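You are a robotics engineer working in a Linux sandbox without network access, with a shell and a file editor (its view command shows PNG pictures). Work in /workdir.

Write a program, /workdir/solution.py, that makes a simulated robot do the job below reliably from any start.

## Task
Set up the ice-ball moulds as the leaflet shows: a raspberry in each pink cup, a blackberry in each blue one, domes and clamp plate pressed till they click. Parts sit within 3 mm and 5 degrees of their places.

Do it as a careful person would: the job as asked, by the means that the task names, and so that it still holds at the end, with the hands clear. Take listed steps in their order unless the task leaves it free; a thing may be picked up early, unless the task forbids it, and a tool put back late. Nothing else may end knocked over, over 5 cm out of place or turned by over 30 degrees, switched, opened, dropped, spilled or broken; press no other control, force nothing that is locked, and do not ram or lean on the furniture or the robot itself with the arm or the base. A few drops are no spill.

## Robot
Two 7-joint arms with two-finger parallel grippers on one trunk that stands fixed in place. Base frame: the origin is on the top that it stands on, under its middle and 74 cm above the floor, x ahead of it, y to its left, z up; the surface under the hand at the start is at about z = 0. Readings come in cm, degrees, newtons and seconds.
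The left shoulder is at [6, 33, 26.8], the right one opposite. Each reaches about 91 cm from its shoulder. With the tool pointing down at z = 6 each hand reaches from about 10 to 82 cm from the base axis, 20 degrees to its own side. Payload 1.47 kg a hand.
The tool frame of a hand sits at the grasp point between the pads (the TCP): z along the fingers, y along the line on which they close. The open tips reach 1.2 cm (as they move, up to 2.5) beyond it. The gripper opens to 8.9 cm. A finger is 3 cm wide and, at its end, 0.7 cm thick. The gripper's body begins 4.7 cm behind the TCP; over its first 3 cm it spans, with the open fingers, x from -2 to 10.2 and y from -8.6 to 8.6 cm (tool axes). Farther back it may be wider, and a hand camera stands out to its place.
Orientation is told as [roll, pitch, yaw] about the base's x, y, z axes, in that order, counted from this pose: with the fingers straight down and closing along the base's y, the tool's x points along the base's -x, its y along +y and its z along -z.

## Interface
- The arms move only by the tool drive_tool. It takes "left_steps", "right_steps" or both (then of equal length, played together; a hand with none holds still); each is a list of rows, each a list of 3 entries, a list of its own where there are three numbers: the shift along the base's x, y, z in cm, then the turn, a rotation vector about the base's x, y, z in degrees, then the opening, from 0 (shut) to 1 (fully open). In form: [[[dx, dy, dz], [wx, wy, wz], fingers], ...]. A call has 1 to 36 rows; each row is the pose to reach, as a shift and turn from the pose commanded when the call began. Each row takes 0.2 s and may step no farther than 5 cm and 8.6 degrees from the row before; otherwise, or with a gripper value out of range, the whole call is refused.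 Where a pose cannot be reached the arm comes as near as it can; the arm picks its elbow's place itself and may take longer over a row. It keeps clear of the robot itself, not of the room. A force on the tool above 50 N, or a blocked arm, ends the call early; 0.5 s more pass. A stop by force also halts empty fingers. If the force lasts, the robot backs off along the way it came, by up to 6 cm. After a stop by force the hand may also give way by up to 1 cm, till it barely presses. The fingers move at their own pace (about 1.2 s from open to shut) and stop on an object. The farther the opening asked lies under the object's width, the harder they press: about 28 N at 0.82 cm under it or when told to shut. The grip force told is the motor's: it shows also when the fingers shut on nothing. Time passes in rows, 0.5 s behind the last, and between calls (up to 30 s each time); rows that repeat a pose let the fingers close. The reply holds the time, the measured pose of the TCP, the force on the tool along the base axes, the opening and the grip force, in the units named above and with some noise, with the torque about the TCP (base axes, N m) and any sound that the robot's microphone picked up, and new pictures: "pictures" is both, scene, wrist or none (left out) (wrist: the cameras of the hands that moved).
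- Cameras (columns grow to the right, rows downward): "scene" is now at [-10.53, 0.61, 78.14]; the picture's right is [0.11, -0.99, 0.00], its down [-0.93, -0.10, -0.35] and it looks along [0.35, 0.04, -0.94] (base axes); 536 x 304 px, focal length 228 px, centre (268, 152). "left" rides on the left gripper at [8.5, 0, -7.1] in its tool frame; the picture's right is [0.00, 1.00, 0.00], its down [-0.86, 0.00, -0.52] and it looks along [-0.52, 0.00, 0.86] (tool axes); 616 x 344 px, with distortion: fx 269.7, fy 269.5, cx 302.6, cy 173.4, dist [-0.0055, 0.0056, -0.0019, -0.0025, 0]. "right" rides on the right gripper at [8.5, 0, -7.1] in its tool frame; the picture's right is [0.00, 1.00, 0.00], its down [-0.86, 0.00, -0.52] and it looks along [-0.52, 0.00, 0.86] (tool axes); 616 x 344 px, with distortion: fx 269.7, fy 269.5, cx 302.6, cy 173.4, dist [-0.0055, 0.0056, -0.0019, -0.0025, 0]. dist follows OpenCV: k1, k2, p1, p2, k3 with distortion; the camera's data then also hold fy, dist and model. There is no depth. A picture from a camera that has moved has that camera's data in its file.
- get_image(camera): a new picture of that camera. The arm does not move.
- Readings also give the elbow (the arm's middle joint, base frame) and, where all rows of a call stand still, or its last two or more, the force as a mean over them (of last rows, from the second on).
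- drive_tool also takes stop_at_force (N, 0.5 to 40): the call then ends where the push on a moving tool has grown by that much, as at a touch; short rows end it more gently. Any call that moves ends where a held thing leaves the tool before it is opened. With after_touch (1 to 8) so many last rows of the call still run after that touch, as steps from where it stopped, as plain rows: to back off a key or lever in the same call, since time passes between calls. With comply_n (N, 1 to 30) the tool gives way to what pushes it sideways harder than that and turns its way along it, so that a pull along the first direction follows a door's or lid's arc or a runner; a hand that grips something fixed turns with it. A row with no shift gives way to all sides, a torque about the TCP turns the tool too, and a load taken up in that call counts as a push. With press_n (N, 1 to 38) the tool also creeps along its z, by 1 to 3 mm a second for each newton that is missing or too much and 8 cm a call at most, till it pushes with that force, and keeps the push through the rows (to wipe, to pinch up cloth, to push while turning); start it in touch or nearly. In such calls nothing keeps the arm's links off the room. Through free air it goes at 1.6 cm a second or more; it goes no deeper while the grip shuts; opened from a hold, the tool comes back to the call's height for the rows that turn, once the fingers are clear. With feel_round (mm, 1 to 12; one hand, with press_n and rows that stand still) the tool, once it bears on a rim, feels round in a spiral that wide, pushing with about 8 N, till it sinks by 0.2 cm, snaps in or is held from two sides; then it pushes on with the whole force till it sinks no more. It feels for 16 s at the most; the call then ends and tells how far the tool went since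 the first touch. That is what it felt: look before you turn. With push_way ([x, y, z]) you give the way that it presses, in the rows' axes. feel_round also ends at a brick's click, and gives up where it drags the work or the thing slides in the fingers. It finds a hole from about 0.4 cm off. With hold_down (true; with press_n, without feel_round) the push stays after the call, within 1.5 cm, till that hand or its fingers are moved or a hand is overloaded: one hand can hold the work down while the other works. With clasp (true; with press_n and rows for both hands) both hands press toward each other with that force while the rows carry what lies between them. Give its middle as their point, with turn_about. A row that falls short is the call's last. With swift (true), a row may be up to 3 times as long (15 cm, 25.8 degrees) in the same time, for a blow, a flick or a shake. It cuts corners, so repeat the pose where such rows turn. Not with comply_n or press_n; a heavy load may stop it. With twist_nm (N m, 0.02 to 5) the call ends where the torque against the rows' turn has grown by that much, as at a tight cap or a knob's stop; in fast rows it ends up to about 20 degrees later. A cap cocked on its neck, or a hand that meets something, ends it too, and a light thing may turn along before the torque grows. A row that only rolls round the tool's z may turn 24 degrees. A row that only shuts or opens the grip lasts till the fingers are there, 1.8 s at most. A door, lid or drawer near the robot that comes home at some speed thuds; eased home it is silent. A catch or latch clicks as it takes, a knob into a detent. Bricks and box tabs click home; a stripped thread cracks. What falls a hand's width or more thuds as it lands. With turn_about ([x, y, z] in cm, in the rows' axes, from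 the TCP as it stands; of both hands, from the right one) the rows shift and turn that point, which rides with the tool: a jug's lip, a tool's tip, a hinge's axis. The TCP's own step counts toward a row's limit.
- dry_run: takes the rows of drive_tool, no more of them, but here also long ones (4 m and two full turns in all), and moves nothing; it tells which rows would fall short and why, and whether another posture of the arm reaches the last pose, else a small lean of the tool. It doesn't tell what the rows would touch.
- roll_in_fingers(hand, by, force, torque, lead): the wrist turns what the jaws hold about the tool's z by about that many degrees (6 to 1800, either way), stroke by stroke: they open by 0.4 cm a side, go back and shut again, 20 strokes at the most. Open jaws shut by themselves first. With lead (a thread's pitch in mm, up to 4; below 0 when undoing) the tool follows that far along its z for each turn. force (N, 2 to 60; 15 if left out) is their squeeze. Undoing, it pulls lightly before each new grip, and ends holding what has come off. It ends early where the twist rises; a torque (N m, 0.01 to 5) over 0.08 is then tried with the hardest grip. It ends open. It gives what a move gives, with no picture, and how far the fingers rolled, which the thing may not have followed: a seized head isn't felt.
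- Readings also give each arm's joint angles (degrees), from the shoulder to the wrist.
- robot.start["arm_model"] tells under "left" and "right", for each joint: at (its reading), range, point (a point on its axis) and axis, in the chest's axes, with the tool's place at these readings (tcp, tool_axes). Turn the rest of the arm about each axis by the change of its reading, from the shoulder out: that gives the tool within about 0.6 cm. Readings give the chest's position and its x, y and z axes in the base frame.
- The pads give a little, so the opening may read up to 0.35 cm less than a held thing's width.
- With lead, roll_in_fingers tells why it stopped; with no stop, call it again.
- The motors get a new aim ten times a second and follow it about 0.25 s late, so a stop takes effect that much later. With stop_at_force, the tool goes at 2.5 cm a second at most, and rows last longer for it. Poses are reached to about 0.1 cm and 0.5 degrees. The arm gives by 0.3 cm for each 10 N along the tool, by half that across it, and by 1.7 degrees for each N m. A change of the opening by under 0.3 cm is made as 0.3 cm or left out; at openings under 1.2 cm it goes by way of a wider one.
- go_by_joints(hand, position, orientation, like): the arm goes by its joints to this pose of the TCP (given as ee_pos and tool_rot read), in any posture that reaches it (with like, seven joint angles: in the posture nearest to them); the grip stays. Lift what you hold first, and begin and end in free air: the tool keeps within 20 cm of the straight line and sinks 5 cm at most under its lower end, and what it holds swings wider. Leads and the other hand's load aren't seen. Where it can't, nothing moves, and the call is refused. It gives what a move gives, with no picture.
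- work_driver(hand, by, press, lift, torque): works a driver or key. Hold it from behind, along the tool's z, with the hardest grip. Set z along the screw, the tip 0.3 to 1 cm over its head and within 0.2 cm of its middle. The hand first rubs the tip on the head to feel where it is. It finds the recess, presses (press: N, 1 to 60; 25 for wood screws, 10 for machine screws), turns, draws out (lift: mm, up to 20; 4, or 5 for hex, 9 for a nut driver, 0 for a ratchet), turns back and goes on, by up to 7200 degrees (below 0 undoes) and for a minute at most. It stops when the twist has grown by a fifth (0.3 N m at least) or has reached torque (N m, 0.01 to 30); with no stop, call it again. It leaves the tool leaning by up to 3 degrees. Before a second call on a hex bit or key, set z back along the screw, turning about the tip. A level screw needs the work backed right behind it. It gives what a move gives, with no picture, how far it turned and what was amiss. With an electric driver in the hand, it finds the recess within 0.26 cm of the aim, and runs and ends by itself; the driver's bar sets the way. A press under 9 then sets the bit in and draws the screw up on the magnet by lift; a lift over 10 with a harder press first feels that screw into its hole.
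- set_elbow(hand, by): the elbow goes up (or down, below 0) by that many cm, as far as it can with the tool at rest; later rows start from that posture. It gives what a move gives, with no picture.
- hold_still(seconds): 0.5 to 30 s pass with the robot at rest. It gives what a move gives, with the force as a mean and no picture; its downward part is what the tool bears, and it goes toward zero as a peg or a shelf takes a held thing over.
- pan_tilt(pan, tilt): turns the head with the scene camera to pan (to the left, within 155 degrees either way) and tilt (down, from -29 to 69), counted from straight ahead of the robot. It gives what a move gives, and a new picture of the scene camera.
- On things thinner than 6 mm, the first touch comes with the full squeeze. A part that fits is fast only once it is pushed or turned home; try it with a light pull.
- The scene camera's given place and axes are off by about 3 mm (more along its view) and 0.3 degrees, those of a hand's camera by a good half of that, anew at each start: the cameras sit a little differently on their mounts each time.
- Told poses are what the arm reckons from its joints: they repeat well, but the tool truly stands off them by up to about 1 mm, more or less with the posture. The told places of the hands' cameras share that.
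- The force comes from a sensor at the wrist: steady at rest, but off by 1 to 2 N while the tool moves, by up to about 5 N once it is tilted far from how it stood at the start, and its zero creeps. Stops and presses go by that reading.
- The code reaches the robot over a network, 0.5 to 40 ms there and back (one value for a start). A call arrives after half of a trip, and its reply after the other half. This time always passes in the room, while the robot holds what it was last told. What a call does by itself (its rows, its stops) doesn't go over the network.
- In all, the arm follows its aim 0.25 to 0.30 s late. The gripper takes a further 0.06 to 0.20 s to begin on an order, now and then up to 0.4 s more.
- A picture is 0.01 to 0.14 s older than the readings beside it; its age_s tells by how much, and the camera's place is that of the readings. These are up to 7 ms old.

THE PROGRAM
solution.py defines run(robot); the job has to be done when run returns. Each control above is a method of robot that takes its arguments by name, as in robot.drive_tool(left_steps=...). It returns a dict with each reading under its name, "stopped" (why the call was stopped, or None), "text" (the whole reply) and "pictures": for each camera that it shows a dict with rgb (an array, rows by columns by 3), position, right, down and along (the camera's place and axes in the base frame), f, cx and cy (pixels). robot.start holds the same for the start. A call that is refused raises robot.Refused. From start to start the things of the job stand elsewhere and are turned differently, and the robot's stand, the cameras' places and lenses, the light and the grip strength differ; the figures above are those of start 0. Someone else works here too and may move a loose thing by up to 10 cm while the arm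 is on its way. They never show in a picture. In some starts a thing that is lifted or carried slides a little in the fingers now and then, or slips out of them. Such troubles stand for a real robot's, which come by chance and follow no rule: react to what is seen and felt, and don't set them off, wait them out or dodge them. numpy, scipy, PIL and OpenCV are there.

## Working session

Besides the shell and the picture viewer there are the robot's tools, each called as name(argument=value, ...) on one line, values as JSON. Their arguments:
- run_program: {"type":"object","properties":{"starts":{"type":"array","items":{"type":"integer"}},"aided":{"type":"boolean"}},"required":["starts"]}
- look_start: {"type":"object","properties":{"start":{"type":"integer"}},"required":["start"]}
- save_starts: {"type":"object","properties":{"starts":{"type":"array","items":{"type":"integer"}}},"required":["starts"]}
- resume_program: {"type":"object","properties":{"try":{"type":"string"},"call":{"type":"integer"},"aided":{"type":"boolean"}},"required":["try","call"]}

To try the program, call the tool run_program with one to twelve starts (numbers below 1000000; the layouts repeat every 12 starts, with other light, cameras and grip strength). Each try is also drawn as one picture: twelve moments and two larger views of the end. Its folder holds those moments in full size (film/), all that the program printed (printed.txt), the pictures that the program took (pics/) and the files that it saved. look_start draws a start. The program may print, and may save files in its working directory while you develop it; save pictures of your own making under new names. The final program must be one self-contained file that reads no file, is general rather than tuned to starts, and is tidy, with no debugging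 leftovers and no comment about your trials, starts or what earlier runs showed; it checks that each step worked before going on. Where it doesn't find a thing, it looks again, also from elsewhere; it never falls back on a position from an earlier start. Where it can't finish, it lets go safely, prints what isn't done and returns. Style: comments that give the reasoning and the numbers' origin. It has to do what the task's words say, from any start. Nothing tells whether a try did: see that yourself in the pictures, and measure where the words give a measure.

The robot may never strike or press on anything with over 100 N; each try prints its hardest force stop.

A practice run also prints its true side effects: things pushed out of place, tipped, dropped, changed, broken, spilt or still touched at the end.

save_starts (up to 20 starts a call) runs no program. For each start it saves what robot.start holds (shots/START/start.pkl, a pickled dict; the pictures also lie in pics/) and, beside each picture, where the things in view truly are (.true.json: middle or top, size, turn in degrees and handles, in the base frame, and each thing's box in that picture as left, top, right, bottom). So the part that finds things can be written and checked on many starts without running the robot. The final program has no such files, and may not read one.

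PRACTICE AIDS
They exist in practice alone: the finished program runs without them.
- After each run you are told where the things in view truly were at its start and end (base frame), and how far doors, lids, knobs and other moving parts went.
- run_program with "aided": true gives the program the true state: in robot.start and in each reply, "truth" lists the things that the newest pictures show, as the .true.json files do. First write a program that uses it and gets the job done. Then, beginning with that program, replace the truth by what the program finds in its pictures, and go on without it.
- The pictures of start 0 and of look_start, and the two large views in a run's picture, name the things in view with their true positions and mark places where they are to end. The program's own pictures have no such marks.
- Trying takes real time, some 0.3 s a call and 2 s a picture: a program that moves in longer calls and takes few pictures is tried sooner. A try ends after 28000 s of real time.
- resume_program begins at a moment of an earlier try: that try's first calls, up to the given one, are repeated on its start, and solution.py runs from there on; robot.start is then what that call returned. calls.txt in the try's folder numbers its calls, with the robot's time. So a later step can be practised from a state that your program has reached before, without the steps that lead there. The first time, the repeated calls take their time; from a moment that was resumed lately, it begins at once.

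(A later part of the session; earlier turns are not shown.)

```bash
cd /workdir; cat src/d_see.py src/e_body.py
```

```text
# ---------------------------------------------------------------------------------------------
# Seeing.  Colours are taken as log ratios and relative to the table's wood, which removes the
# light's and the camera's cast and most of the shadows.

def finger_hulls(width):
    """Corner points of the convex pieces that make up the two fingers, in the tool frame."""
    y, z = width / 2, tip_reach(width)
    pieces = [lattice((-1.5, 1.5), (y, y + 0.75), (z, z - 1.6)),
              lattice((-1.5, 1.5), (y, y + 1.3), (z - 1.5, z - 4.4)),
              np.vstack([lattice((-1.2, 1.2), (y, y + 1.7), (z - 3.6,)),
                         lattice((-1.2, 1.2), (y + 0.3, y + 4.2), (z - 6.8,))])]
    return pieces + [piece * (1, -1, 1) for piece in pieces]


def ball_hull(ball, eye):
    across = np.linalg.svd((ball[:3] - eye)[None])[2][1:]
    return ball[:3] + circle(ball[3], 0, 12)[:, :2] @ across


def behind(points, eye, drums):
    """Which points the drums hide from the eye."""
    if not len(drums):
        return np.zeros(len(points), bool)
    drums, ray = np.array(drums), points - eye
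    centre, flat = drums[:, :2] - eye[:2], (ray[:, :2] ** 2).sum(-1)[:, None] + 1e-9
    nearest = ray[:, :2] @ centre.T / flat
    half = (drums[:, 2] ** 2 - (centre ** 2).sum(-1)) / flat + nearest ** 2
    reach = np.sqrt(np.maximum(half, 0))
    levels = (drums[:, 3:].T[:, None] - eye[2]) / ray[:, 2:]
    enters = np.maximum(nearest - reach, levels.min(0))
    leaves = np.minimum(nearest + reach, levels.max(0))
    return ((half > 0) & (enters < leaves) & (enters < 1) & (leaves > 0)).any(-1)


def told_pose(picture):
    return (np.array(picture['position']),
            np.array([picture[axis] for axis in ('right', 'down', 'along')]).T)


class View:
    """A picture, and the place and axes of the camera that took it."""

    def __init__(self, picture, eye, axes, error):
        """`error` is how far off the camera's pose may put a thing on the table."""
        self.eye, self.axes, self.error = eye, axes, error
        self.rgb = picture['rgb'].astype(np.float32)
        self.size = np.array(self.rgb.shape[1::-1])
        self.focal = np.array([picture['f'], picture.get('fy', picture['f'])])
        self.centre = np.array([picture['cx'], picture['cy']]) - 0.5   # counted from pixel middles
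        self.distortion = np.array(picture.get('dist', np.zeros(5)))
        self.cover = np.full(self.rgb.shape[:2], np.inf, np.float32)
        # For edges: lightness and two colour differences, to be divided by the light around.
        smooth = cv2.GaussianBlur(self.rgb, (0, 0), 0.7)
        self.tones = smooth @ np.float32([[1 / 3, 1, -0.7], [1 / 3, -1, -0.7], [1 / 3, 0, 1.4]])
        self.light = cv2.GaussianBlur(self.tones[..., 0], (0, 0), 4) + 25
        dy, dx = np.gradient(cv2.GaussianBlur(self.tones, (0, 0), 1.2), axis=(0, 1))
        self.slopes = np.dstack([(a * b).sum(-1) / self.light ** 2
                                 for a, b in ((dx, dx), (dx, dy), (dy, dy))])
        self.logs = np.log(smooth + 6)
        self.tint, self.colours = {}, {}

    def project(self, points):
        local = (points - self.eye) @ self.axes
        x, y = (np.clip(local[..., k] / np.maximum(local[..., 2], 0.05), -3, 3) for k in (0, 1))
        k1, k2, p1, p2, k3 = self.distortion
        r = np.minimum(x * x + y * y, 2.5)   # the lens's formula holds only within the picture
        swell = 1 + r * (k1 + r * (k2 + r * k3))
        return np.stack([x * swell + 2 * p1 * x * y + p2 * (r + 2 * x * x),
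                         y * swell + 2 * p2 * x * y + p1 * (r + 2 * y * y)],
                        -1) * self.focal + self.centre

    def scale(self, point):
        """Pixels per cm at a point."""
        return self.focal[0] / length(point - self.eye)

    def hide(self, hulls, wholly=False):
        """Notes where convex bodies cover what lies behind them, or wholly, the picture."""
        for hull in hulls:
            if ((hull - self.eye) @ self.axes[:, 2]).max() > 1:
                mask = np.zeros(self.cover.shape, np.uint8)
                corners = cv2.convexHull(np.int32(np.round(self.project(hull))))
                cv2.fillConvexPoly(mask, corners, 1)
                cv2.polylines(mask, [corners], True, 1, 4)
                near = 0 if wholly else length(hull - self.eye).min()
                np.minimum(self.cover, near, out=self.cover, where=mask > 0)

    def sample(self, image, pixels):
        column, row = (np.clip(pixels[..., k] + 0.5, 0, self.size[k] - 1).astype(int)
                       for k in (0, 1))
        return image[row, column]

    def shows(self, points, pixels=None):
        """Which points lie in the picture and are not covered."""
        pixels = self.project(points) if pixels is None else pixels
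        return (((pixels > 3) & (pixels < self.size - 4)).all(-1)
                & (self.sample(self.cover, pixels) > length(points - self.eye)))

    def tell_colours(self, ground):
        """Soft masks of the colours, given points that lie mostly on bare wood."""
        tint = self.logs[..., ::2] - self.logs[..., 1:2]   # red and blue against green
        # Under neutral light the wood is at (0.26, -0.33); casts move it by up to 0.1.
        wood = np.array([0.26, -0.33])
        seen = self.sample(tint, self.project(ground[self.shows(ground)]))
        for within in (0.2, 0.1):
            near = seen[length(seen - wood) < within]
            if len(near) > 30:
                wood = np.median(near, 0)
        red, blue = np.moveaxis(tint - wood.astype(np.float32), -1, 0)
        # From there, white is at (-0.25, 0.28), a dome (-0.18, 0.21), pink (0.22, 0.42),
        # blue (-0.4, 0.75), teal (-0.9, 0.22) and a raspberry (0.9, 0.38).
        self.tint = {'red': red, 'blue': blue}
        pale, warm = 0.75 * blue - 0.66 * red, 0.75 * red + 0.66 * blue
        grey = ramp(np.abs(warm), 0.24, 0.14)
        self.colours = {
            'wood': ramp(np.hypot(red, blue), 0.2, 0.1),
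            'pale': ramp(pale, 0.07, 0.24) * ramp(pale, 0.65, 0.5) * grey,
            'pink': ramp(warm, 0.14, 0.3) * ramp(red, -0.02, 0.1) * ramp(red, 0.95, 0.75),
            'blue': ramp(blue + warm, 0.38, 0.62) * ramp(red, 0.06, -0.04),
            'teal': ramp(red, -0.38, -0.55) * ramp(blue, 0.6, 0.45),
            'red': ramp(red - 0.6 * blue, 0.05, 0.4) * ramp(red, 0.15, 0.4)}
        # The tray is whiter than the glare on the wood, and may hold cups.
        self.colours['tray'] = np.maximum.reduce([self.colours['pale'] * ramp(pale, 0.15, 0.28),
                                                  self.colours['pink'], self.colours['blue']])
        # Black is what is much darker than the brightest around it, and has no colour.
        light = self.logs[..., 0]
        reach = int(np.clip(3 * self.scale(self.eye * (1, 1, 0)), 9, 75)) | 1
        around = cv2.morphologyEx(light, cv2.MORPH_CLOSE, np.ones((reach, reach), np.uint8))
        self.colours['black'] = (ramp(around - light, 0.3, 0.7) * ramp(red, 0.3, 0.1)
                                 * ramp(pale, 0.7, 0.55) * ramp(pale, 0.02, 0.12))

    def share(self, colour, points):
        """How much of the colour the points show, and which of them show at all."""
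        pixels = self.project(points)
        return self.sample(self.colours[colour], pixels), self.shows(points, pixels)


COLOURS = {'tray': 'tray', 'pink cup': 'pink', 'blue cup': 'blue', 'raspberry': 'red',
           'blackberry': 'black', 'dome': 'pale', 'clamp plate': 'teal'}


class Room:
    """What stands fast: the leaflet on its easel, the table, and the wall behind it."""

    # The leaflet is an A3 sheet that leans back at 62 degrees; easel and all, it is 19.3 deep.
    HALF_WIDTH, DEPTH, HEIGHT, LEAN = 21.0, 19.3, 26.5, rz(90.0) @ ry(-62.0)[:, 0]
    TABLE = np.array([120.0, 85.0])

    def __init__(self):
        # Both frames have x to the right and y to the back as one faces the leaflet.  They start
        # at the middle of the leaflet's foot and at the table's back right corner.
        self.leaflet = self.table = None
        self.ground = lattice(np.arange(0, 50, 1.5), np.arange(-30, 30, 1.5), [0])

    def leaflet_hull(self):
        top = self.LEAN * self.HEIGHT / self.LEAN[2]
        profile = np.array([(0, -0.5, 0), top - (0, 0.5, 0), top + (0, 1, 0), (0, self.DEPTH, 0)])
        corners = np.vstack([profile + (s * self.HALF_WIDTH, 0, 0) for s in (1, -1)])
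        return self.leaflet[0] + corners @ self.leaflet[1].T

    def gaps(self, points):
        """Distances to the leaflet, the wall and whatever stands on the table next to ours."""
        x, y, z = np.moveaxis((points - self.leaflet[0]) @ self.leaflet[1], -1, 0)
        sides = np.stack([np.abs(x) - self.HALF_WIDTH, y - self.DEPTH, z - self.HEIGHT,
                          z * self.LEAN[1] - y * self.LEAN[2]])
        # The leaflet's place is known to a centimetre; the wall stands 2 behind the table.
        leaflet = np.maximum(sides.max(0), length(np.maximum(sides[[0, 3]], 0).T).T) - 1.0
        x, y, z = np.moveaxis((points - self.table[0]) @ self.table[1], -1, 0)
        beside = np.maximum.reduce([12 - x, z - self.HEIGHT - 2, 62 - length(points[..., :2])])
        return np.minimum.reduce([leaflet, -y - 1.0, beside])

    def find_leaflet(self, views):
        """Fits the three teal plates printed on the leaflet, its margins and the wood before it."""
        def on_face(spots):
            return spots[:, :1] * (1, 0, 0) + spots[:, 1:] * self.LEAN

        plates = np.vstack([np.vstack([circle(radius, 0, 8)[:, :2], (0, 0)]) + (x, y) for x, y, radius
                            in ((-15, 8.5, 1.5), (-2.8, 9.8, 2.5), (12.3, 7, 3))])
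        margins = np.vstack([lattice(np.arange(-19, 20, 3.8), (1.4, 15.5)),
                             lattice((-20, -10, 5.5, 19.5), (4, 8, 11)),
                             lattice((-20, 19.5), (18, 23, 28))])
        marks = (('teal', on_face(plates), 1.0), ('pale', on_face(margins), 0.7),
                 ('wood', lattice(np.arange(-20, 21, 5), [-1.2], [0]), 0.3))

        def scores(poses):
            total = 0
            for colour, spots, weight in marks:
                points = (spots @ rz(-poses[:, 2]) + (poses * (1, 1, 0))[:, None]).astype(np.float32)
                shares, shown = np.moveaxis([view.share(colour, points) for view in views], 1, 0)
                # A spot that no picture shows counts as a poor match.
                match = ((shares * shown).sum(0) + 0.03) / (shown.sum(0) + 0.1)
                total = total + weight * match.mean(-1)
            return total

        # Its foot is within reach and it faces the robot, give or take 60 degrees.
        poses = lattice(np.arange(10, 85, 2.5), np.arange(-65, 66, 2.5), np.arange(-60, 61, 8.0))
        poses[:, 2] += heading(poses) - 90
        for step, keep in ((1.0, 12), (0.5, 2), (0.25, 1)):
            best = poses[np.argsort(-scores(poses))[:keep]]
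            poses = (best[:, None] + step * lattice(*[range(-2, 3)] * 3) * (1, 1, 2)).reshape(-1, 3)
        found = scores(poses)
        if found.max() > 1.35:
            self.leaflet = (poses[found.argmax()] * (1, 1, 0), rz(poses[found.argmax(), 2]))
        return found.max() > 1.35

    def find_table(self, views):
        """Finds the back and right edges, where the wood gives way to wall and grey table."""
        cells = lattice(np.arange(-60, 120.0), np.arange(-110, 110.0), [0]).reshape(180, 220, 3)
        points, outward = [], []
        for view in views:
            wood, shown = view.share('wood', cells)
            slope = np.dstack(np.gradient(cv2.GaussianBlur(wood, (5, 5), 1.2)))
            border = (cv2.erode(np.uint8(shown), np.ones((5, 5))) > 0) & (length(slope) > 0.15)
            points.append(cells[border] - self.leaflet[0])
            outward.append(-slope[border])
        points, outward = np.vstack(points), np.vstack(outward)

        def edge(normal, least, most):
            """The length and distance of the longest straight border that faces that way."""
            facing = outward @ normal[:2]
            weights = facing * ramp(facing / length(outward), 0.96, 0.995)
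            bins = np.histogram(points @ normal, np.arange(least - 1.25, most, 0.5), weights=weights)[0]
            lengths = np.convolve(bins, np.ones(5), 'valid')
            return lengths.max(), least + lengths.argmax() / 2

        turns = self.leaflet[1] @ rz(np.arange(-40, 40.1, 1))
        edges = np.array([[edge(axes[:, 0], 15, 110), edge(axes[:, 1], 18, 50)] for axes in turns])
        best = edges[..., 0].sum(-1).argmax()
        (side_length, side), (back_length, back) = edges[best]
        if back_length < 8:
            return False
        if side_length < 5:   # until that edge shows, the leaflet is taken to stand in the middle
            side = self.TABLE[0] / 2
        self.table = (self.leaflet[0] + turns[best] @ (side, back, 0), turns[best])
        self.ground = self.grid(1.5).reshape(-1, 3)
        return True

    def grid(self, step, z=0, beyond=0):
        """Points over the whole table top, in rows and columns."""
        x, y = (np.arange(-size - beyond, beyond, step) for size in self.TABLE)
        points = self.table[0] + lattice(x, y, [z]) @ self.table[1].T
        return np.float32(points).reshape(len(x), len(y), 3)

    def on_table(self, points):
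        local = ((points - self.table[0]) @ self.table[1])[..., :2]
        return ((local < -1) & (local > 1 - self.TABLE)).all(-1)


def spots(view, room, kind):
    """Places on the table where a disc of the part's size shows its colour and a ring does not."""
    height, inner, near, far = SHAPES[kind].spot
    step = 0.25 if inner < 2 else 0.5
    grid = room.grid(step, height, far)
    colour, shown = view.share(COLOURS[kind], grid)
    # Seen flatter than 25 degrees, parts smear too much to be told.
    shown = np.float32(shown & (length(grid - view.eye) < 2.4 * (view.eye[2] - height)))
    span = np.arange(-int(far / step), int(far / step) + 1) * step
    radius = np.hypot(span[:, None], span)
    means = []
    for kernel, least in ((radius <= inner, 0.5), ((radius >= near) & (radius <= far), 0.25)):
        kernel = np.float32(kernel / kernel.sum())
        total, seen = (cv2.filter2D(image, -1, kernel, borderType=cv2.BORDER_CONSTANT)
                       for image in (colour * shown, shown))
        means.append(np.where(seen > least, total / np.maximum(seen, 0.1), np.nan))
    scores = cv2.GaussianBlur(np.nan_to_num(means[0] * (1 - means[1]) ** 2), (0, 0), 1.5)
    peaks = (scores == maximum_filter(scores, int(2 * inner / step) | 1)) & (scores > 0.2)
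    places = grid[peaks][np.argsort(-scores[peaks])] * (1, 1, 0)
    return [place for place in places if room.on_table(place)][:3 + 2 * COUNTS[kind]]


def match(view, thing, rounds=3):
    """Centres a part's silhouette on its colour.

    Returns the part with its score: how well the colour fills the silhouette and keeps out of a
    band round it.  Returns None where too little of it shows.
    """
    for step in range(rounds + 1):
        hulls = thing.hulls()
        middle = np.vstack(hulls).mean(0)
        centre, pixels = view.project(middle), [view.project(hull) for hull in hulls]
        blur, band = 0.8, 2 + 0.12 * thing.shape.spot[1] * view.scale(middle)
        # All is done in a window of 80 pixels round the part, whatever its size in the picture.
        zoom = 38 / (np.abs(np.vstack(pixels) - centre).max() + blur + band)
        window = np.c_[zoom * np.eye(2), 40 - zoom * centre]
        colour, cover = (cv2.warpAffine(image, window, (80, 80), flags=how) for image, how in
                         ((view.colours[COLOURS[thing.kind]], cv2.INTER_LINEAR),
                          (view.cover, cv2.INTER_NEAREST)))
        shown = cover > length(middle - view.eye)
        inside = np.zeros((80, 80), np.uint8)
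        for corners in pixels:
            corners = np.int32(np.round(16 * (40 + zoom * (corners - centre))))
            cv2.fillConvexPoly(inside, cv2.convexHull(corners), 1, shift=4)
        away = cv2.distanceTransform(1 - inside, cv2.DIST_L2, 3) / zoom
        inside, around = inside > 0, (away > blur) & (away < blur + band)
        if shown[inside].mean() < 0.55 or shown[around].mean() < 0.3:
            return None
        weights = colour * shown * (away < blur + band)
        if step == rounds or weights.sum() < 20:
            break
        cells = lattice(range(80), range(80))[:, ::-1]
        shift = weights.ravel() @ cells / weights.sum() - cells[(inside & shown).ravel()].mean(0)
        slopes = view.project(middle + 0.1 * np.eye(3)[:2]) - centre
        thing = thing.moved(thing.place + np.r_[0.1 * np.linalg.solve(slopes.T, shift / zoom), 0])
    score = colour[inside & shown].mean() * (1 - colour[around & shown].mean()) ** 2
    # About a pixel and a half of error, more if seen flat or in part.
    flat = length(middle - view.eye) / (view.eye[2] - middle[2])
    doubt = (view.error + 1.5 * flat / view.scale(middle)
             + 0.6 * thing.shape.spot[1] * (~shown[inside]).mean())
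    return Thing(thing.kind, thing.place, thing.axes, score, doubt)


def candidates(view, room, kind):
    """What looks like parts of one kind on the table in this picture, the clearest first."""
    found = []
    for place in spots(view, room, kind):
        if SHAPES[kind] is BERRY:   # it lies in its dish, unless it has fallen on the bare table
            wood, shown = view.share('wood', place + circle(2.0, 0))
            place[2] = DISH_FLOOR * ((wood * shown).sum() < 0.7 * shown.sum())
        yaws = np.arange(0, 90, 11.25) if SHAPES[kind].slab else [0.0]
        tries = [match(view, Thing(kind, place, rz(yaw))) for yaw in yaws]
        best = max(filter(None, tries), key=lambda thing: thing.score, default=None)
        if best and best.score > 0.42 and all(
                length(best.place - other.place) > SHAPES[kind].spot[1] for other in found):
            found.append(best)
    return sorted(found, key=lambda thing: -thing.score)


def visible_edges(view, things):
    """The things' edge points, and directions, that the things themselves do not hide."""
    outlines = [thing.outline(view.eye) for thing in things]
    points, along = (np.vstack(part) for part in zip(*outlines))
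    free = ~behind(points, view.eye, drums_of(things, 'solids'))
    return points[free], along[free]


def fit(view, things, blockers, freedoms):
    """Moves a rigid group of things until its edges lie on those in the picture.

    Each freedom is a shift and a turn (six numbers) about the first thing's place, as large as
    the search is to be wide.  Returns the first thing and the share of the edges that was found.
    """
    pivot, freedoms = things[0].place, np.array(freedoms, float)
    points, along = visible_edges(view, things)

    def moved(amounts):
        change = amounts @ freedoms
        return (points - pivot) @ turned(change[3:]).T + pivot + change[:3]

    def open_to_view(where):
        return view.shows(where) & ~behind(where, view.eye, blockers)

    # A coarse search first, in steps of two pixels or so, on a blurred picture.
    amounts, shown = np.zeros(len(freedoms)), open_to_view(points)
    if shown.sum() < 15:
        return things[0], 0.0
    some = np.flatnonzero(shown)[::1 + shown.sum() // 150]
    pixels, normals = edge_normals(view, points[some], along[some])
    slides = np.array([view.project(moved(0.1 * unit)[some]) - pixels
                       for unit in np.eye(len(freedoms))]) * 10
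    most = (25, 25, 12, 5)[len(freedoms) - 1]   # some 15000 trials at the most
    counts = np.clip(length(slides).mean(-1) / 2, 2, most).astype(int)
    trials = lattice(*[np.linspace(-1, 1, 2 * count + 1) for count in counts])
    changes = trials @ freedoms
    at = view.project(points[some] + changes[:, None, :3]
                      + np.cross(np.radians(changes[:, None, 3:]), points[some] - pivot))
    xx, xy, yy = np.moveaxis(view.sample(view.slopes, at), -1, 0)
    across = np.sqrt(np.maximum(0, xx * normals[:, 0] ** 2 + yy * normals[:, 1] ** 2
                                + 2 * xy * normals[:, 0] * normals[:, 1]))
    amounts = trials[(across / (across + 0.03)).mean(-1).argmax()]

    for window in (3.0, 2.0, 1.5):
        shown = open_to_view(moved(amounts))
        targets, normals, weights = edges_near(view, moved(amounts)[shown], along[shown], window)

        def misses(amounts):
            return ((view.project(moved(amounts)[shown]) - targets) * normals).sum(-1)

        # The last terms keep a freedom that the picture does not fix where it was.
        amounts = least_squares(lambda a: np.r_[weights * misses(a), 0.3 * a], amounts,
                                loss='cauchy', f_scale=0.5).x
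    change = amounts @ freedoms
    found = (weights * (np.abs(misses(amounts)) < 1)).sum() / max(len(weights), 25)
    return things[0].moved(pivot + change[:3], turned(change[3:]) @ things[0].axes), found


def edge_normals(view, points, along):
    pixels = view.project(points)
    way = view.project(points + 0.02 * along) - pixels
    return pixels, way[:, ::-1] * (1, -1) / (length(way)[:, None] + 1e-9)


def edges_near(view, points, along, window):
    """For each model point: the pixel of the edge next to it, its normal, and a weight."""
    pixels, normals = edge_normals(view, points, along)
    offsets = np.arange(-window - 0.75, window + 0.76, 0.25)
    columns, rows = np.moveaxis(pixels[:, None] + offsets[:, None] * normals[:, None], -1, 0)
    tones = np.stack([map_coordinates(view.tones[..., k], [rows, columns], order=1, mode='nearest')
                      for k in range(3)], -1)
    slope = length(tones[:, 6:] - tones[:, :-6]) / 1.5 / view.sample(view.light, pixels)[:, None]
    before, middle, after = slope[:, :-2], slope[:, 1:-1], slope[:, 2:]
    offsets = offsets[4:-4]
    peaks = np.where((middle >= before) & (middle > after), middle, 0)
    best = (np.arange(len(points)), (peaks / (1 + (offsets / window) ** 2)).argmax(-1))
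    bend = np.minimum(before[best] - 2 * middle[best] + after[best], -1e-9)
    shift = offsets[best[1]] + 0.25 * np.clip((before[best] - after[best]) / bend / 2, -1, 1)
    # The wood's grain and the picture's noise change by about 2 % of the light in a pixel.
    return pixels + shift[:, None] * normals, normals, ramp(peaks[best], 0.012, 0.035)


def level_freedoms(span, turn=0):
    """Shifts along the table, and a turn about the vertical if one is given."""
    return [(span, 0, 0, 0, 0, 0), (0, span, 0, 0, 0, 0)] + [(0, 0, 0, 0, 0, turn)] * bool(turn)


# ---------------------------------------------------------------------------------------------
# The robot: readings, short straight moves, moves by the joints, and pictures.

class Body:

    def __init__(self, robot):
        self.robot, self.readings = robot, robot.start
        self.arms = {hand: Arm(robot.start, hand) for hand in HANDS}
        self.asked = {hand: self.width(hand) for hand in HANDS}
        self.clicks = 0
        # Each hand's camera: its place and axes in the tool frame, and how surely that is known.
        self.mounts, self.sureness = {}, {hand: 0 for hand in HANDS}
        for hand in HANDS:
            (place, tool), (eye, axes) = self.pose(hand), told_pose(robot.start['pictures'][hand])
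            self.mounts[hand] = (eye - place) @ tool, tool.T @ axes

    def note(self, reply):
        self.readings = reply
        self.clicks += any(sound in str(reply.get('heard')) for sound in ('snap', 'click'))
        return reply

    def pose(self, hand):
        angles = Rotation.from_euler('xyz', self.readings[hand + '_tool_rot'], degrees=True)
        return np.array(self.readings[hand + '_ee_pos']), angles.as_matrix() @ FINGERS_DOWN

    def joints(self, hand):
        return np.array(self.readings[hand + '_joint angles'])

    def width(self, hand):
        return self.readings[hand + '_gripper_width']

    def squeeze(self, hand):
        return self.readings[hand + '_finger_force']

    def force(self, hand):
        return np.array(self.readings[hand + '_ft_force'])

    def drive(self, hand, place=None, axes=None, width=None, rest=0, step=2.5, **options):
        """Goes straight to a pose, `step` in a row, and rests there for so many rows.

        Returns why the call was stopped, or None.
        """
        here, now = self.pose(hand)
        shift = np.zeros(3) if place is None else place - here
        turn = Rotation.from_matrix(np.eye(3) if axes is None else axes @ now.T)
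        turn = turn.as_rotvec(degrees=True)
        if width is not None:
            self.asked[hand] = width
        opening = float(np.clip(self.asked[hand] / FULL_WIDTH, 0, 1))
        count = int(min(max(length(shift) / step, length(turn) / 6), 28)) + 1
        rows = [[(share * shift).tolist(), (share * turn).tolist(), opening]
                for share in np.minimum(np.arange(1, count + rest + 1) / count, 1)]
        try:
            return self.note(self.robot.drive_tool(**{hand + '_steps': rows}, **options))['stopped']
        except self.robot.Refused as refusal:
            raise Trouble(f'a move of the {hand} hand was refused: {refusal}') from refusal

    def swing(self, hand, goal):
        """Goes along the straight joint line toward a posture, as far as one call can.

        Returns the posture that was aimed at, or None if even a short step is refused.
        """
        start = self.joints(hand)
        line = np.linspace(start, goal, 17)
        places, axes = self.arms[hand].tool(line)
        # The robot takes such a move only if the tool neither strays nor sinks much, and it may
        # lose the posture where the wrist goes through its stretched position in a long step.
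        strays = length(places - np.linspace(places[0], places[-1], 17)).max()
        sinks = places[[0, -1], 2].min() - places[:, 2].min()
        short = np.abs(goal - start).max() < 12
        if not short and (strays > 15 or sinks > 3.5 or start[5] * goal[5] < 0):
            return self.swing(hand, line[8])
        angles = Rotation.from_matrix(axes[-1] @ FINGERS_DOWN).as_euler('xyz', degrees=True)
        try:
            reply = self.robot.go_by_joints(hand=hand, position=places[-1].tolist(),
                                            orientation=angles.tolist(), like=goal.tolist())
        except self.robot.Refused:
            return None if short else self.swing(hand, line[8])
        if self.note(reply)['stopped']:
            raise Trouble(f'the {hand} arm was stopped on its way: {reply["stopped"]}')
        return goal

    def hand_view(self, hand):
        """The hand camera's picture of the last reply.

        The camera sits some 2 mm off its told place, which is all the play that a cup has in its
        well.  The open fingers, whose place is known, show where it really sits.
        """
        (place, tool), (eye, axes) = self.pose(hand), self.mounts[hand]
        view = View(self.readings['pictures'][hand], place + tool @ eye, tool @ axes, 0.1)
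        if self.width(hand) > FULL_WIDTH - 0.05 and self.sureness[hand] < 0.9:
            fingers, share = fit(view, [Thing('fingers', place, tool)], [], 0.6 * np.eye(6)[:3])
            if share > max(self.sureness[hand], 0.5):
                view.eye = view.eye + place - fingers.place
                self.mounts[hand], self.sureness[hand] = ((view.eye - place) @ tool, axes), share
        return view

    def view(self, camera, room):
        """The camera's picture of the last reply, with robot and leaflet marked as cover."""
        if camera in HANDS:
            view = self.hand_view(camera)
        else:
            picture = self.readings['pictures'][camera]
            view = View(picture, *told_pose(picture), 0.7)
        hulls = [drum_hull(drum) for drum in MAST[:-1]]
        for hand, arm in self.arms.items():
            place, axes = self.pose(hand)
            balls = arm.balls(self.joints(hand), self.width(hand)) + (0, 0, 0, 0.8)
            if hand == camera:   # of its own hand, a camera sees only the fingers
                balls = balls[:sum(map(len, arm.links[:5]))]
            hulls += [ball_hull(ball, view.eye) for ball in balls]
            hulls += [place + hull @ axes.T for hull in finger_hulls(self.width(hand))]
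            hulls += [drum_hull(drum) for drum in arm.foot]
        view.hide(hulls + ([room.leaflet_hull()] if room.leaflet else []))
        view.tell_colours(room.ground)
        return view
```

```bash
cd /workdir; cat src/f_map.py src/g_scout.py
```

```text
# ---------------------------------------------------------------------------------------------
# What is where.  Things may be moved at any time, so every picture corrects the map.

TRAY_SURE = 0.4   # the share of its edges that has to show for the tray to count as seen
LOST = 1.5        # the doubt about the place of a tray that has to be searched for


def outranks(old, new):
    """Whether a known thing is to be believed rather than a new sighting in its place."""
    if old.kind == new.kind:
        return old.doubt < new.doubt and length(old.place - new.place) < 2 * new.doubt + 0.3
    # Shadows and highlights on a part can look like a smaller one.
    return old.score + 0.2 * np.sign(old.shape.spot[1] - new.shape.spot[1]) > new.score


class Map:

    def __init__(self):
        self.room = Room()
        self.tray = None
        self.laid = []    # the parts that are set up, with poses in the tray's frame
        self.loose = []

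    def seated(self, part):
        """A part with its pose in the tray's frame, as it stands in the base frame."""
        return part.moved(self.tray.place + self.tray.axes @ part.place, self.tray.axes @ part.axes)

    def stack(self):
        """The tray and all that is in it."""
        return [self.tray] + [self.seated(part) for part in self.laid] if self.tray else []

    def edged_stack(self):
        """The stack's parts whose edges can be fitted; a dome hides the rim of its cup."""
        return [thing for thing in self.stack() if thing.shape in (TRAY, CUP, PLATE)]

    def obstacles(self, but=None):
        return [drum + (0, 0, min(thing.doubt, 1.5), 0, 0) for thing in self.stack() + self.loose
                if thing is not but for drum in thing.drums('drums')]

    def of_kind(self, kind):
        return [thing for thing in self.loose if thing.kind == kind]

    def missing(self):
        kinds = [thing.kind for thing in self.stack() + self.loose]
        return [kind for kind, count in COUNTS.items() if kinds.count(kind) < count]

    def fit_tray(self, view, guess, span, turn):
        """The tray's pose near a guess, by its edges and those of what is in it."""
        known, self.tray = self.tray, guess
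        things, domes = self.edged_stack(), [t for t in self.stack() if t.shape is DOME]
        self.tray = known
        tray, share = fit(view, things, drums_of(domes), level_freedoms(span, turn))
        tray.doubt = view.error + 0.4 / view.scale(tray.place)
        return tray, share

    def track_tray(self, view):
        """Follows the tray; returns whether this picture showed it."""
        if self.tray:
            tray, share = self.fit_tray(view, self.tray, 0.7 + self.tray.doubt, 3)
            if share > TRAY_SURE:
                # A poorer look counts only if it tells that the tray has moved.
                if (tray.doubt < self.tray.doubt + 0.01 or view.scale(tray.place) > 11
                        or length(tray.place - self.tray.place) > 0.3 + 2 * tray.doubt):
                    self.tray = tray
                return True
        # It has been moved, or is not in the picture.  Square as it is, it is taken to have turned
        # least; at first, to face as the leaflet does.
        facing = self.tray.yaw if self.tray else heading(self.room.leaflet[1][:, 0])
        guesses = candidates(view, self.room, 'tray')
        fits = [self.fit_tray(view, guess.moved(guess.place, rz(
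            facing + wrapped(guess.yaw - facing, 90))), 2.0, 9) for guess in guesses[:2]]
        tray, share = max(fits, key=lambda result: result[1], default=(None, 0))
        if share > TRAY_SURE + 0.15:
            self.tray = tray
            return True
        if self.tray:
            wood, shown = view.share('wood', self.tray.place + circle(5, 1.5))
            if (wood * shown).mean() > 0.4:
                self.tray.doubt = LOST
        return False

    def shows_seated(self, view, part):
        """Whether the picture shows the part's colour where the part is to end."""
        height, radius = part.shape.patch
        patch = self.seated(part).place + np.vstack([circle(radius * share, height, 16)
                                                     for share in (0.75, 1)])
        colour, shown = view.share(COLOURS[part.kind], patch)
        return shown.mean() > 0.3 and colour[shown].mean() > 0.3

    def notice(self, view):
        """Adds the loose things that a picture shows, and drops those that it shows to be gone."""
        view.hide(hulls_of(self.stack()), wholly=True)
        kept = []
        for thing in self.loose:
            there = match(view, thing, 0)
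            others = drums_of(other for other in self.loose if other is not thing)
            middle = thing.place + thing.shape.spot[0] * UP
            if (not there or there.score > 0.15 or there.doubt > max(0.6, thing.doubt)
                    or behind(middle[None], view.eye, others)[0]):
                kept.append(thing)
        self.loose = kept
        # Big things come first: each hides its patch of the picture from the search for the next.
        for kind in ('clamp plate', 'pink cup', 'blue cup', 'raspberry', 'blackberry', 'dome'):
            if sum(part.kind == kind for part in self.laid) == COUNTS[kind]:
                continue
            for new in candidates(view, self.room, kind):
                view.hide(new.hulls(), wholly=True)
                rivals = [old for old in self.loose if length((old.place - new.place)[:2])
                          < max(old.shape.spot[1] + new.shape.spot[1], 2.2)]
                if not any(outranks(old, new) for old in rivals):
                    self.loose = [old for old in self.loose if old not in rivals] + [new]


# ---------------------------------------------------------------------------------------------
# Getting about and looking round.

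CRUISE = 8.0     # on long moves, hand and load stay above the tallest thing, a dome in its cup
RISE = 9.3       # how high a part is lifted, and from where it is looked at: CRUISE and margins
TOUCH = 4.0      # the force that ends an approach: above the sensor's 2 N of error while moving
GENTLE = 0.15    # step in a row before a sure touch: the arm stops 0.25 s late, at 33 N for each cm


def load_balls(held):
    points = np.vstack(held.hulls())
    points = points[::len(points) // 24]
    return np.c_[points, np.full(len(points), 0.2)]


class Scout:
    """Moves the arms through free air and keeps the map up to date."""

    def __init__(self, robot):
        self.robot, self.body, self.map = robot, Body(robot), Map()
        self.random = np.random.default_rng(0)
        self.parked = {hand: False for hand in HANDS}
        self.refused = {hand: [] for hand in HANDS}
        self.first_views = []
        self.hand = None   # the hand at work
        self.held = None   # what it holds, with its pose in the tool's frame

    def holds(self, hand):
        return hand == self.hand and self.held is not None

    def space(self, hand, width, drums=None, load=(), floor=CRUISE, shunned=(), alone=False):
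        """The hand's free room; `alone` supposes that the other arm has been parked."""
        body, other = self.body, HANDS[hand == 'left']
        posture = self.park_posture(other) if alone else body.joints(other)
        drums = (self.map.obstacles() if drums is None else drums) + [
            drum for arm in body.arms.values() for drum in arm.foot]
        return Space(body.arms[hand], body.arms[other].balls(posture, body.width(other)),
                     self.map.room, drums, width, load, floor, shunned)

    def go(self, hand, goal, **more):
        """Takes the arm and its load to a posture, round all that is known to be in the way."""
        body, path = self.body, None
        self.parked[hand] = False
        load = load_balls(self.held) if self.holds(hand) else ()
        for _ in range(60):
            if travel(body.joints(hand), goal) < 1:
                return
            path = path or self.space(hand, body.width(hand), load=load, **more).route(
                body.joints(hand), goal, self.random, self.refused[hand])
            if not path:
                break
            aim = body.swing(hand, path[0])
            if aim is None:
                self.refused[hand].append((body.joints(hand), path[0]))
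            elif travel(aim, goal) < 1:
                return
            # The arm may end in a somewhat different posture; the rest is then planned anew.
            if aim is None or travel(body.joints(hand), aim) > 6:
                path = None
            elif aim is path[0]:
                path.pop(0)
        raise Blocked(f'no free way was found for the {hand} arm')

    def park_posture(self, hand):
        """Hand high and turned away from the other arm, as far as the wall allows."""
        if self.parked[hand]:
            return self.body.joints(hand)
        arm = self.body.arms[hand]
        outward = np.arange(-20, 131, 5.0)
        postures = np.tile([0, -22, 0, 112, 0, 90, 0.0], (len(outward), 1))
        postures[:, 0] = outward * np.sign(arm.shoulder[1]) * arm.sign[0]
        balls = [arm.balls(posture, FULL_WIDTH) for posture in postures]
        gaps = np.array([(self.map.room.gaps(b[:, :3]) - b[:, 3]).min() for b in balls])
        return postures[(np.abs(outward - 65) + 300 * ramp(gaps, 7, 0)).argmin()]

    def park(self, hand):
        if not self.parked[hand]:
            self.go(hand, self.park_posture(hand), floor=CRUISE + 4)
            self.parked[hand] = True

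    def take(self, hand):
        """Makes room for this hand."""
        self.park(HANDS[hand == 'left'])

    def picture(self, hand):
        """A picture from the hand at rest; the extra row lets the arm settle first."""
        self.body.drive(hand, pictures='wrist')
        return self.body.view(hand, self.map.room)

    def head_picture(self, pan, tilt):
        self.body.note(self.robot.pan_tilt(pan=pan, tilt=tilt))
        return self.body.view('scene', self.map.room)

    def look(self, view):
        """Takes a picture into the map; returns whether it showed the tray."""
        if self.held:
            view.hide(from_frame(self.held, *self.body.pose(self.hand)).hulls(), wholly=True)
        tray_seen = self.map.track_tray(view)
        self.map.notice(view)
        return tray_seen

    def find_room(self):
        """Finds leaflet and table before any long move, turning the head until both are seen."""
        body, room = self.body, self.map.room
        views = [body.view(camera, room) for camera in ('scene',) + HANDS]
        # Straight up is free: the hands start before the leaflet, which leans away from them.
        for hand in HANDS:
            place = body.pose(hand)[0]
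            if place[2] < room.HEIGHT + 7:
                body.drive(hand, np.r_[place[:2], room.HEIGHT + 7])
        for pan, tilt in ((0, 62), (30, 55), (-30, 55), (0, 45), (60, 55), (-60, 55)):
            views.append(self.head_picture(pan, tilt))
            if room.find_leaflet(views):
                for view in views:
                    view.hide([room.leaflet_hull()])
                    view.tell_colours(room.ground)
                if room.find_table(views):
                    self.first_views = views
                    return
        raise Trouble('the leaflet and the table were not found')

    def lookouts(self, hand, cells):
        """Postures from which the hand's camera looks down on the table, and what each sees."""
        arm, room = self.body.arms[hand], self.map.room
        places = np.repeat(room.grid(12, 29).reshape(-1, 3), 4, 0)
        yaws = heading(places - arm.shoulder) + np.resize([180, 90, -90, 180], len(places))
        # At a tilt of 31 degrees the camera looks straight down; at 0, back towards the arm.
        postures, index = arm.postures(places, tool_axes(yaws, np.resize([31, 31, 31, 0], len(yaws))))
        good = (arm.strain(postures) < 1.2) & (
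            self.space(hand, FULL_WIDTH, alone=True).slack(postures) > 2)
        postures = postures[good][np.unique(index[good], return_index=True)[1]]
        screens = MAST + [(*other.shoulder[:2], 7, 0, 35) for other in self.body.arms.values()] + [
            (*(room.leaflet[0] + room.leaflet[1] @ (x, 12, 0))[:2], 8, 0, 24) for x in (-14, 0, 14)]
        sights = []
        for place, axes in zip(*arm.tool(postures)):
            # The camera's place and axes on the tool; fingers fill the lowest third of its picture.
            eye = place + axes @ (8.5, 0, -7.1)
            right, down, along = np.array([(0, 1, 0), (-0.86, 0, -0.52), (-0.52, 0, 0.86)]) @ (
                (cells - eye) @ axes).T
            sights.append((np.abs(right) < along) & (down > -0.52 * along) & (down < 0.15 * along)
                          & (length(cells - eye) < 62) & ~behind(cells, eye, screens))
        return [(hand, posture, sight) for posture, sight in zip(postures, sights)]

    def survey(self, enough, looks=14, about=()):
        """Looks over the table, each time from where most is new, until `enough` says so.

        If places are given, only what lies `about` them counts.
        """
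        room = self.map.room
        cells = room.grid(3, 1.5).reshape(-1, 3)
        beyond_leaflet = ((cells - room.leaflet[0]) @ room.leaflet[1])[:, :2]
        # What no camera has seen counts most; the head's camera misses berries and domes at times.
        worth = np.where((np.abs(beyond_leaflet[:, 0]) < 24) & (beyond_leaflet[:, 1] > -2), 0, 1.0)
        worth *= room.on_table(cells) * (1.2 - ramp(length(cells), 30, 100))
        if about:
            worth *= ramp(length(cells[:, None] - about).min(-1), 9, 4)

        def take_in(view, left):
            seen = np.all([view.shows(cells + step) for step in circle(3, 0, 4)], 0)
            worth[seen & (length(cells - view.eye) < (65 if left < 0.2 else 120))] *= left
            self.look(view)

        take_in(self.head_picture(0, 66), 0.3)
        lookouts = [lookout for hand in HANDS for lookout in self.lookouts(hand, cells)]
        for _ in range(looks):
            if not lookouts or enough():
                break
            gains = [worth[sight].sum() / (1 + travel(self.body.joints(hand), posture) / 400)
                     for hand, posture, sight in lookouts]
            hand, posture, sight = lookouts.pop(np.argmax(gains))
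            try:
                self.take(hand)
                if not self.holds(hand):
                    self.body.drive(hand, width=FULL_WIDTH)
                self.go(hand, posture, floor=CRUISE + 4)
            except Blocked:
                continue
            worth[sight] *= 0.7
            take_in(self.picture(hand), 0.1)

    def find_all(self):
        room = self.map.room
        self.find_room()
        for view in self.first_views:
            self.look(view)
        for hand in sorted(HANDS, key=lambda hand: abs(self.body.pose(hand)[0][1]), reverse=True):
            self.park(hand)
        # With the arms out of the way, more of the table's edges and of the leaflet shows.
        views = [self.head_picture(pan, 58) for pan in (25, -25)]
        room.find_table(self.first_views + views)
        for view in views:
            self.look(view)
        self.survey(lambda: not self.map.missing())

    def look_closer(self, places):
        """Forgets what showed only faintly, and looks at these places from close by."""
        self.map.loose = [thing for thing in self.map.loose if thing.score > 0.6]
        self.survey(lambda: False, 2, places)

    def find(self, kind):
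        """Searches the table for a part that is not where it was."""
        def found():
            return self.map.tray and self.map.tray.doubt < LOST and (
                kind == 'tray' or self.map.of_kind(kind))

        if not found():
            self.survey(found)
        if not found():
            raise NotFound(f'no {kind} is to be seen')
```

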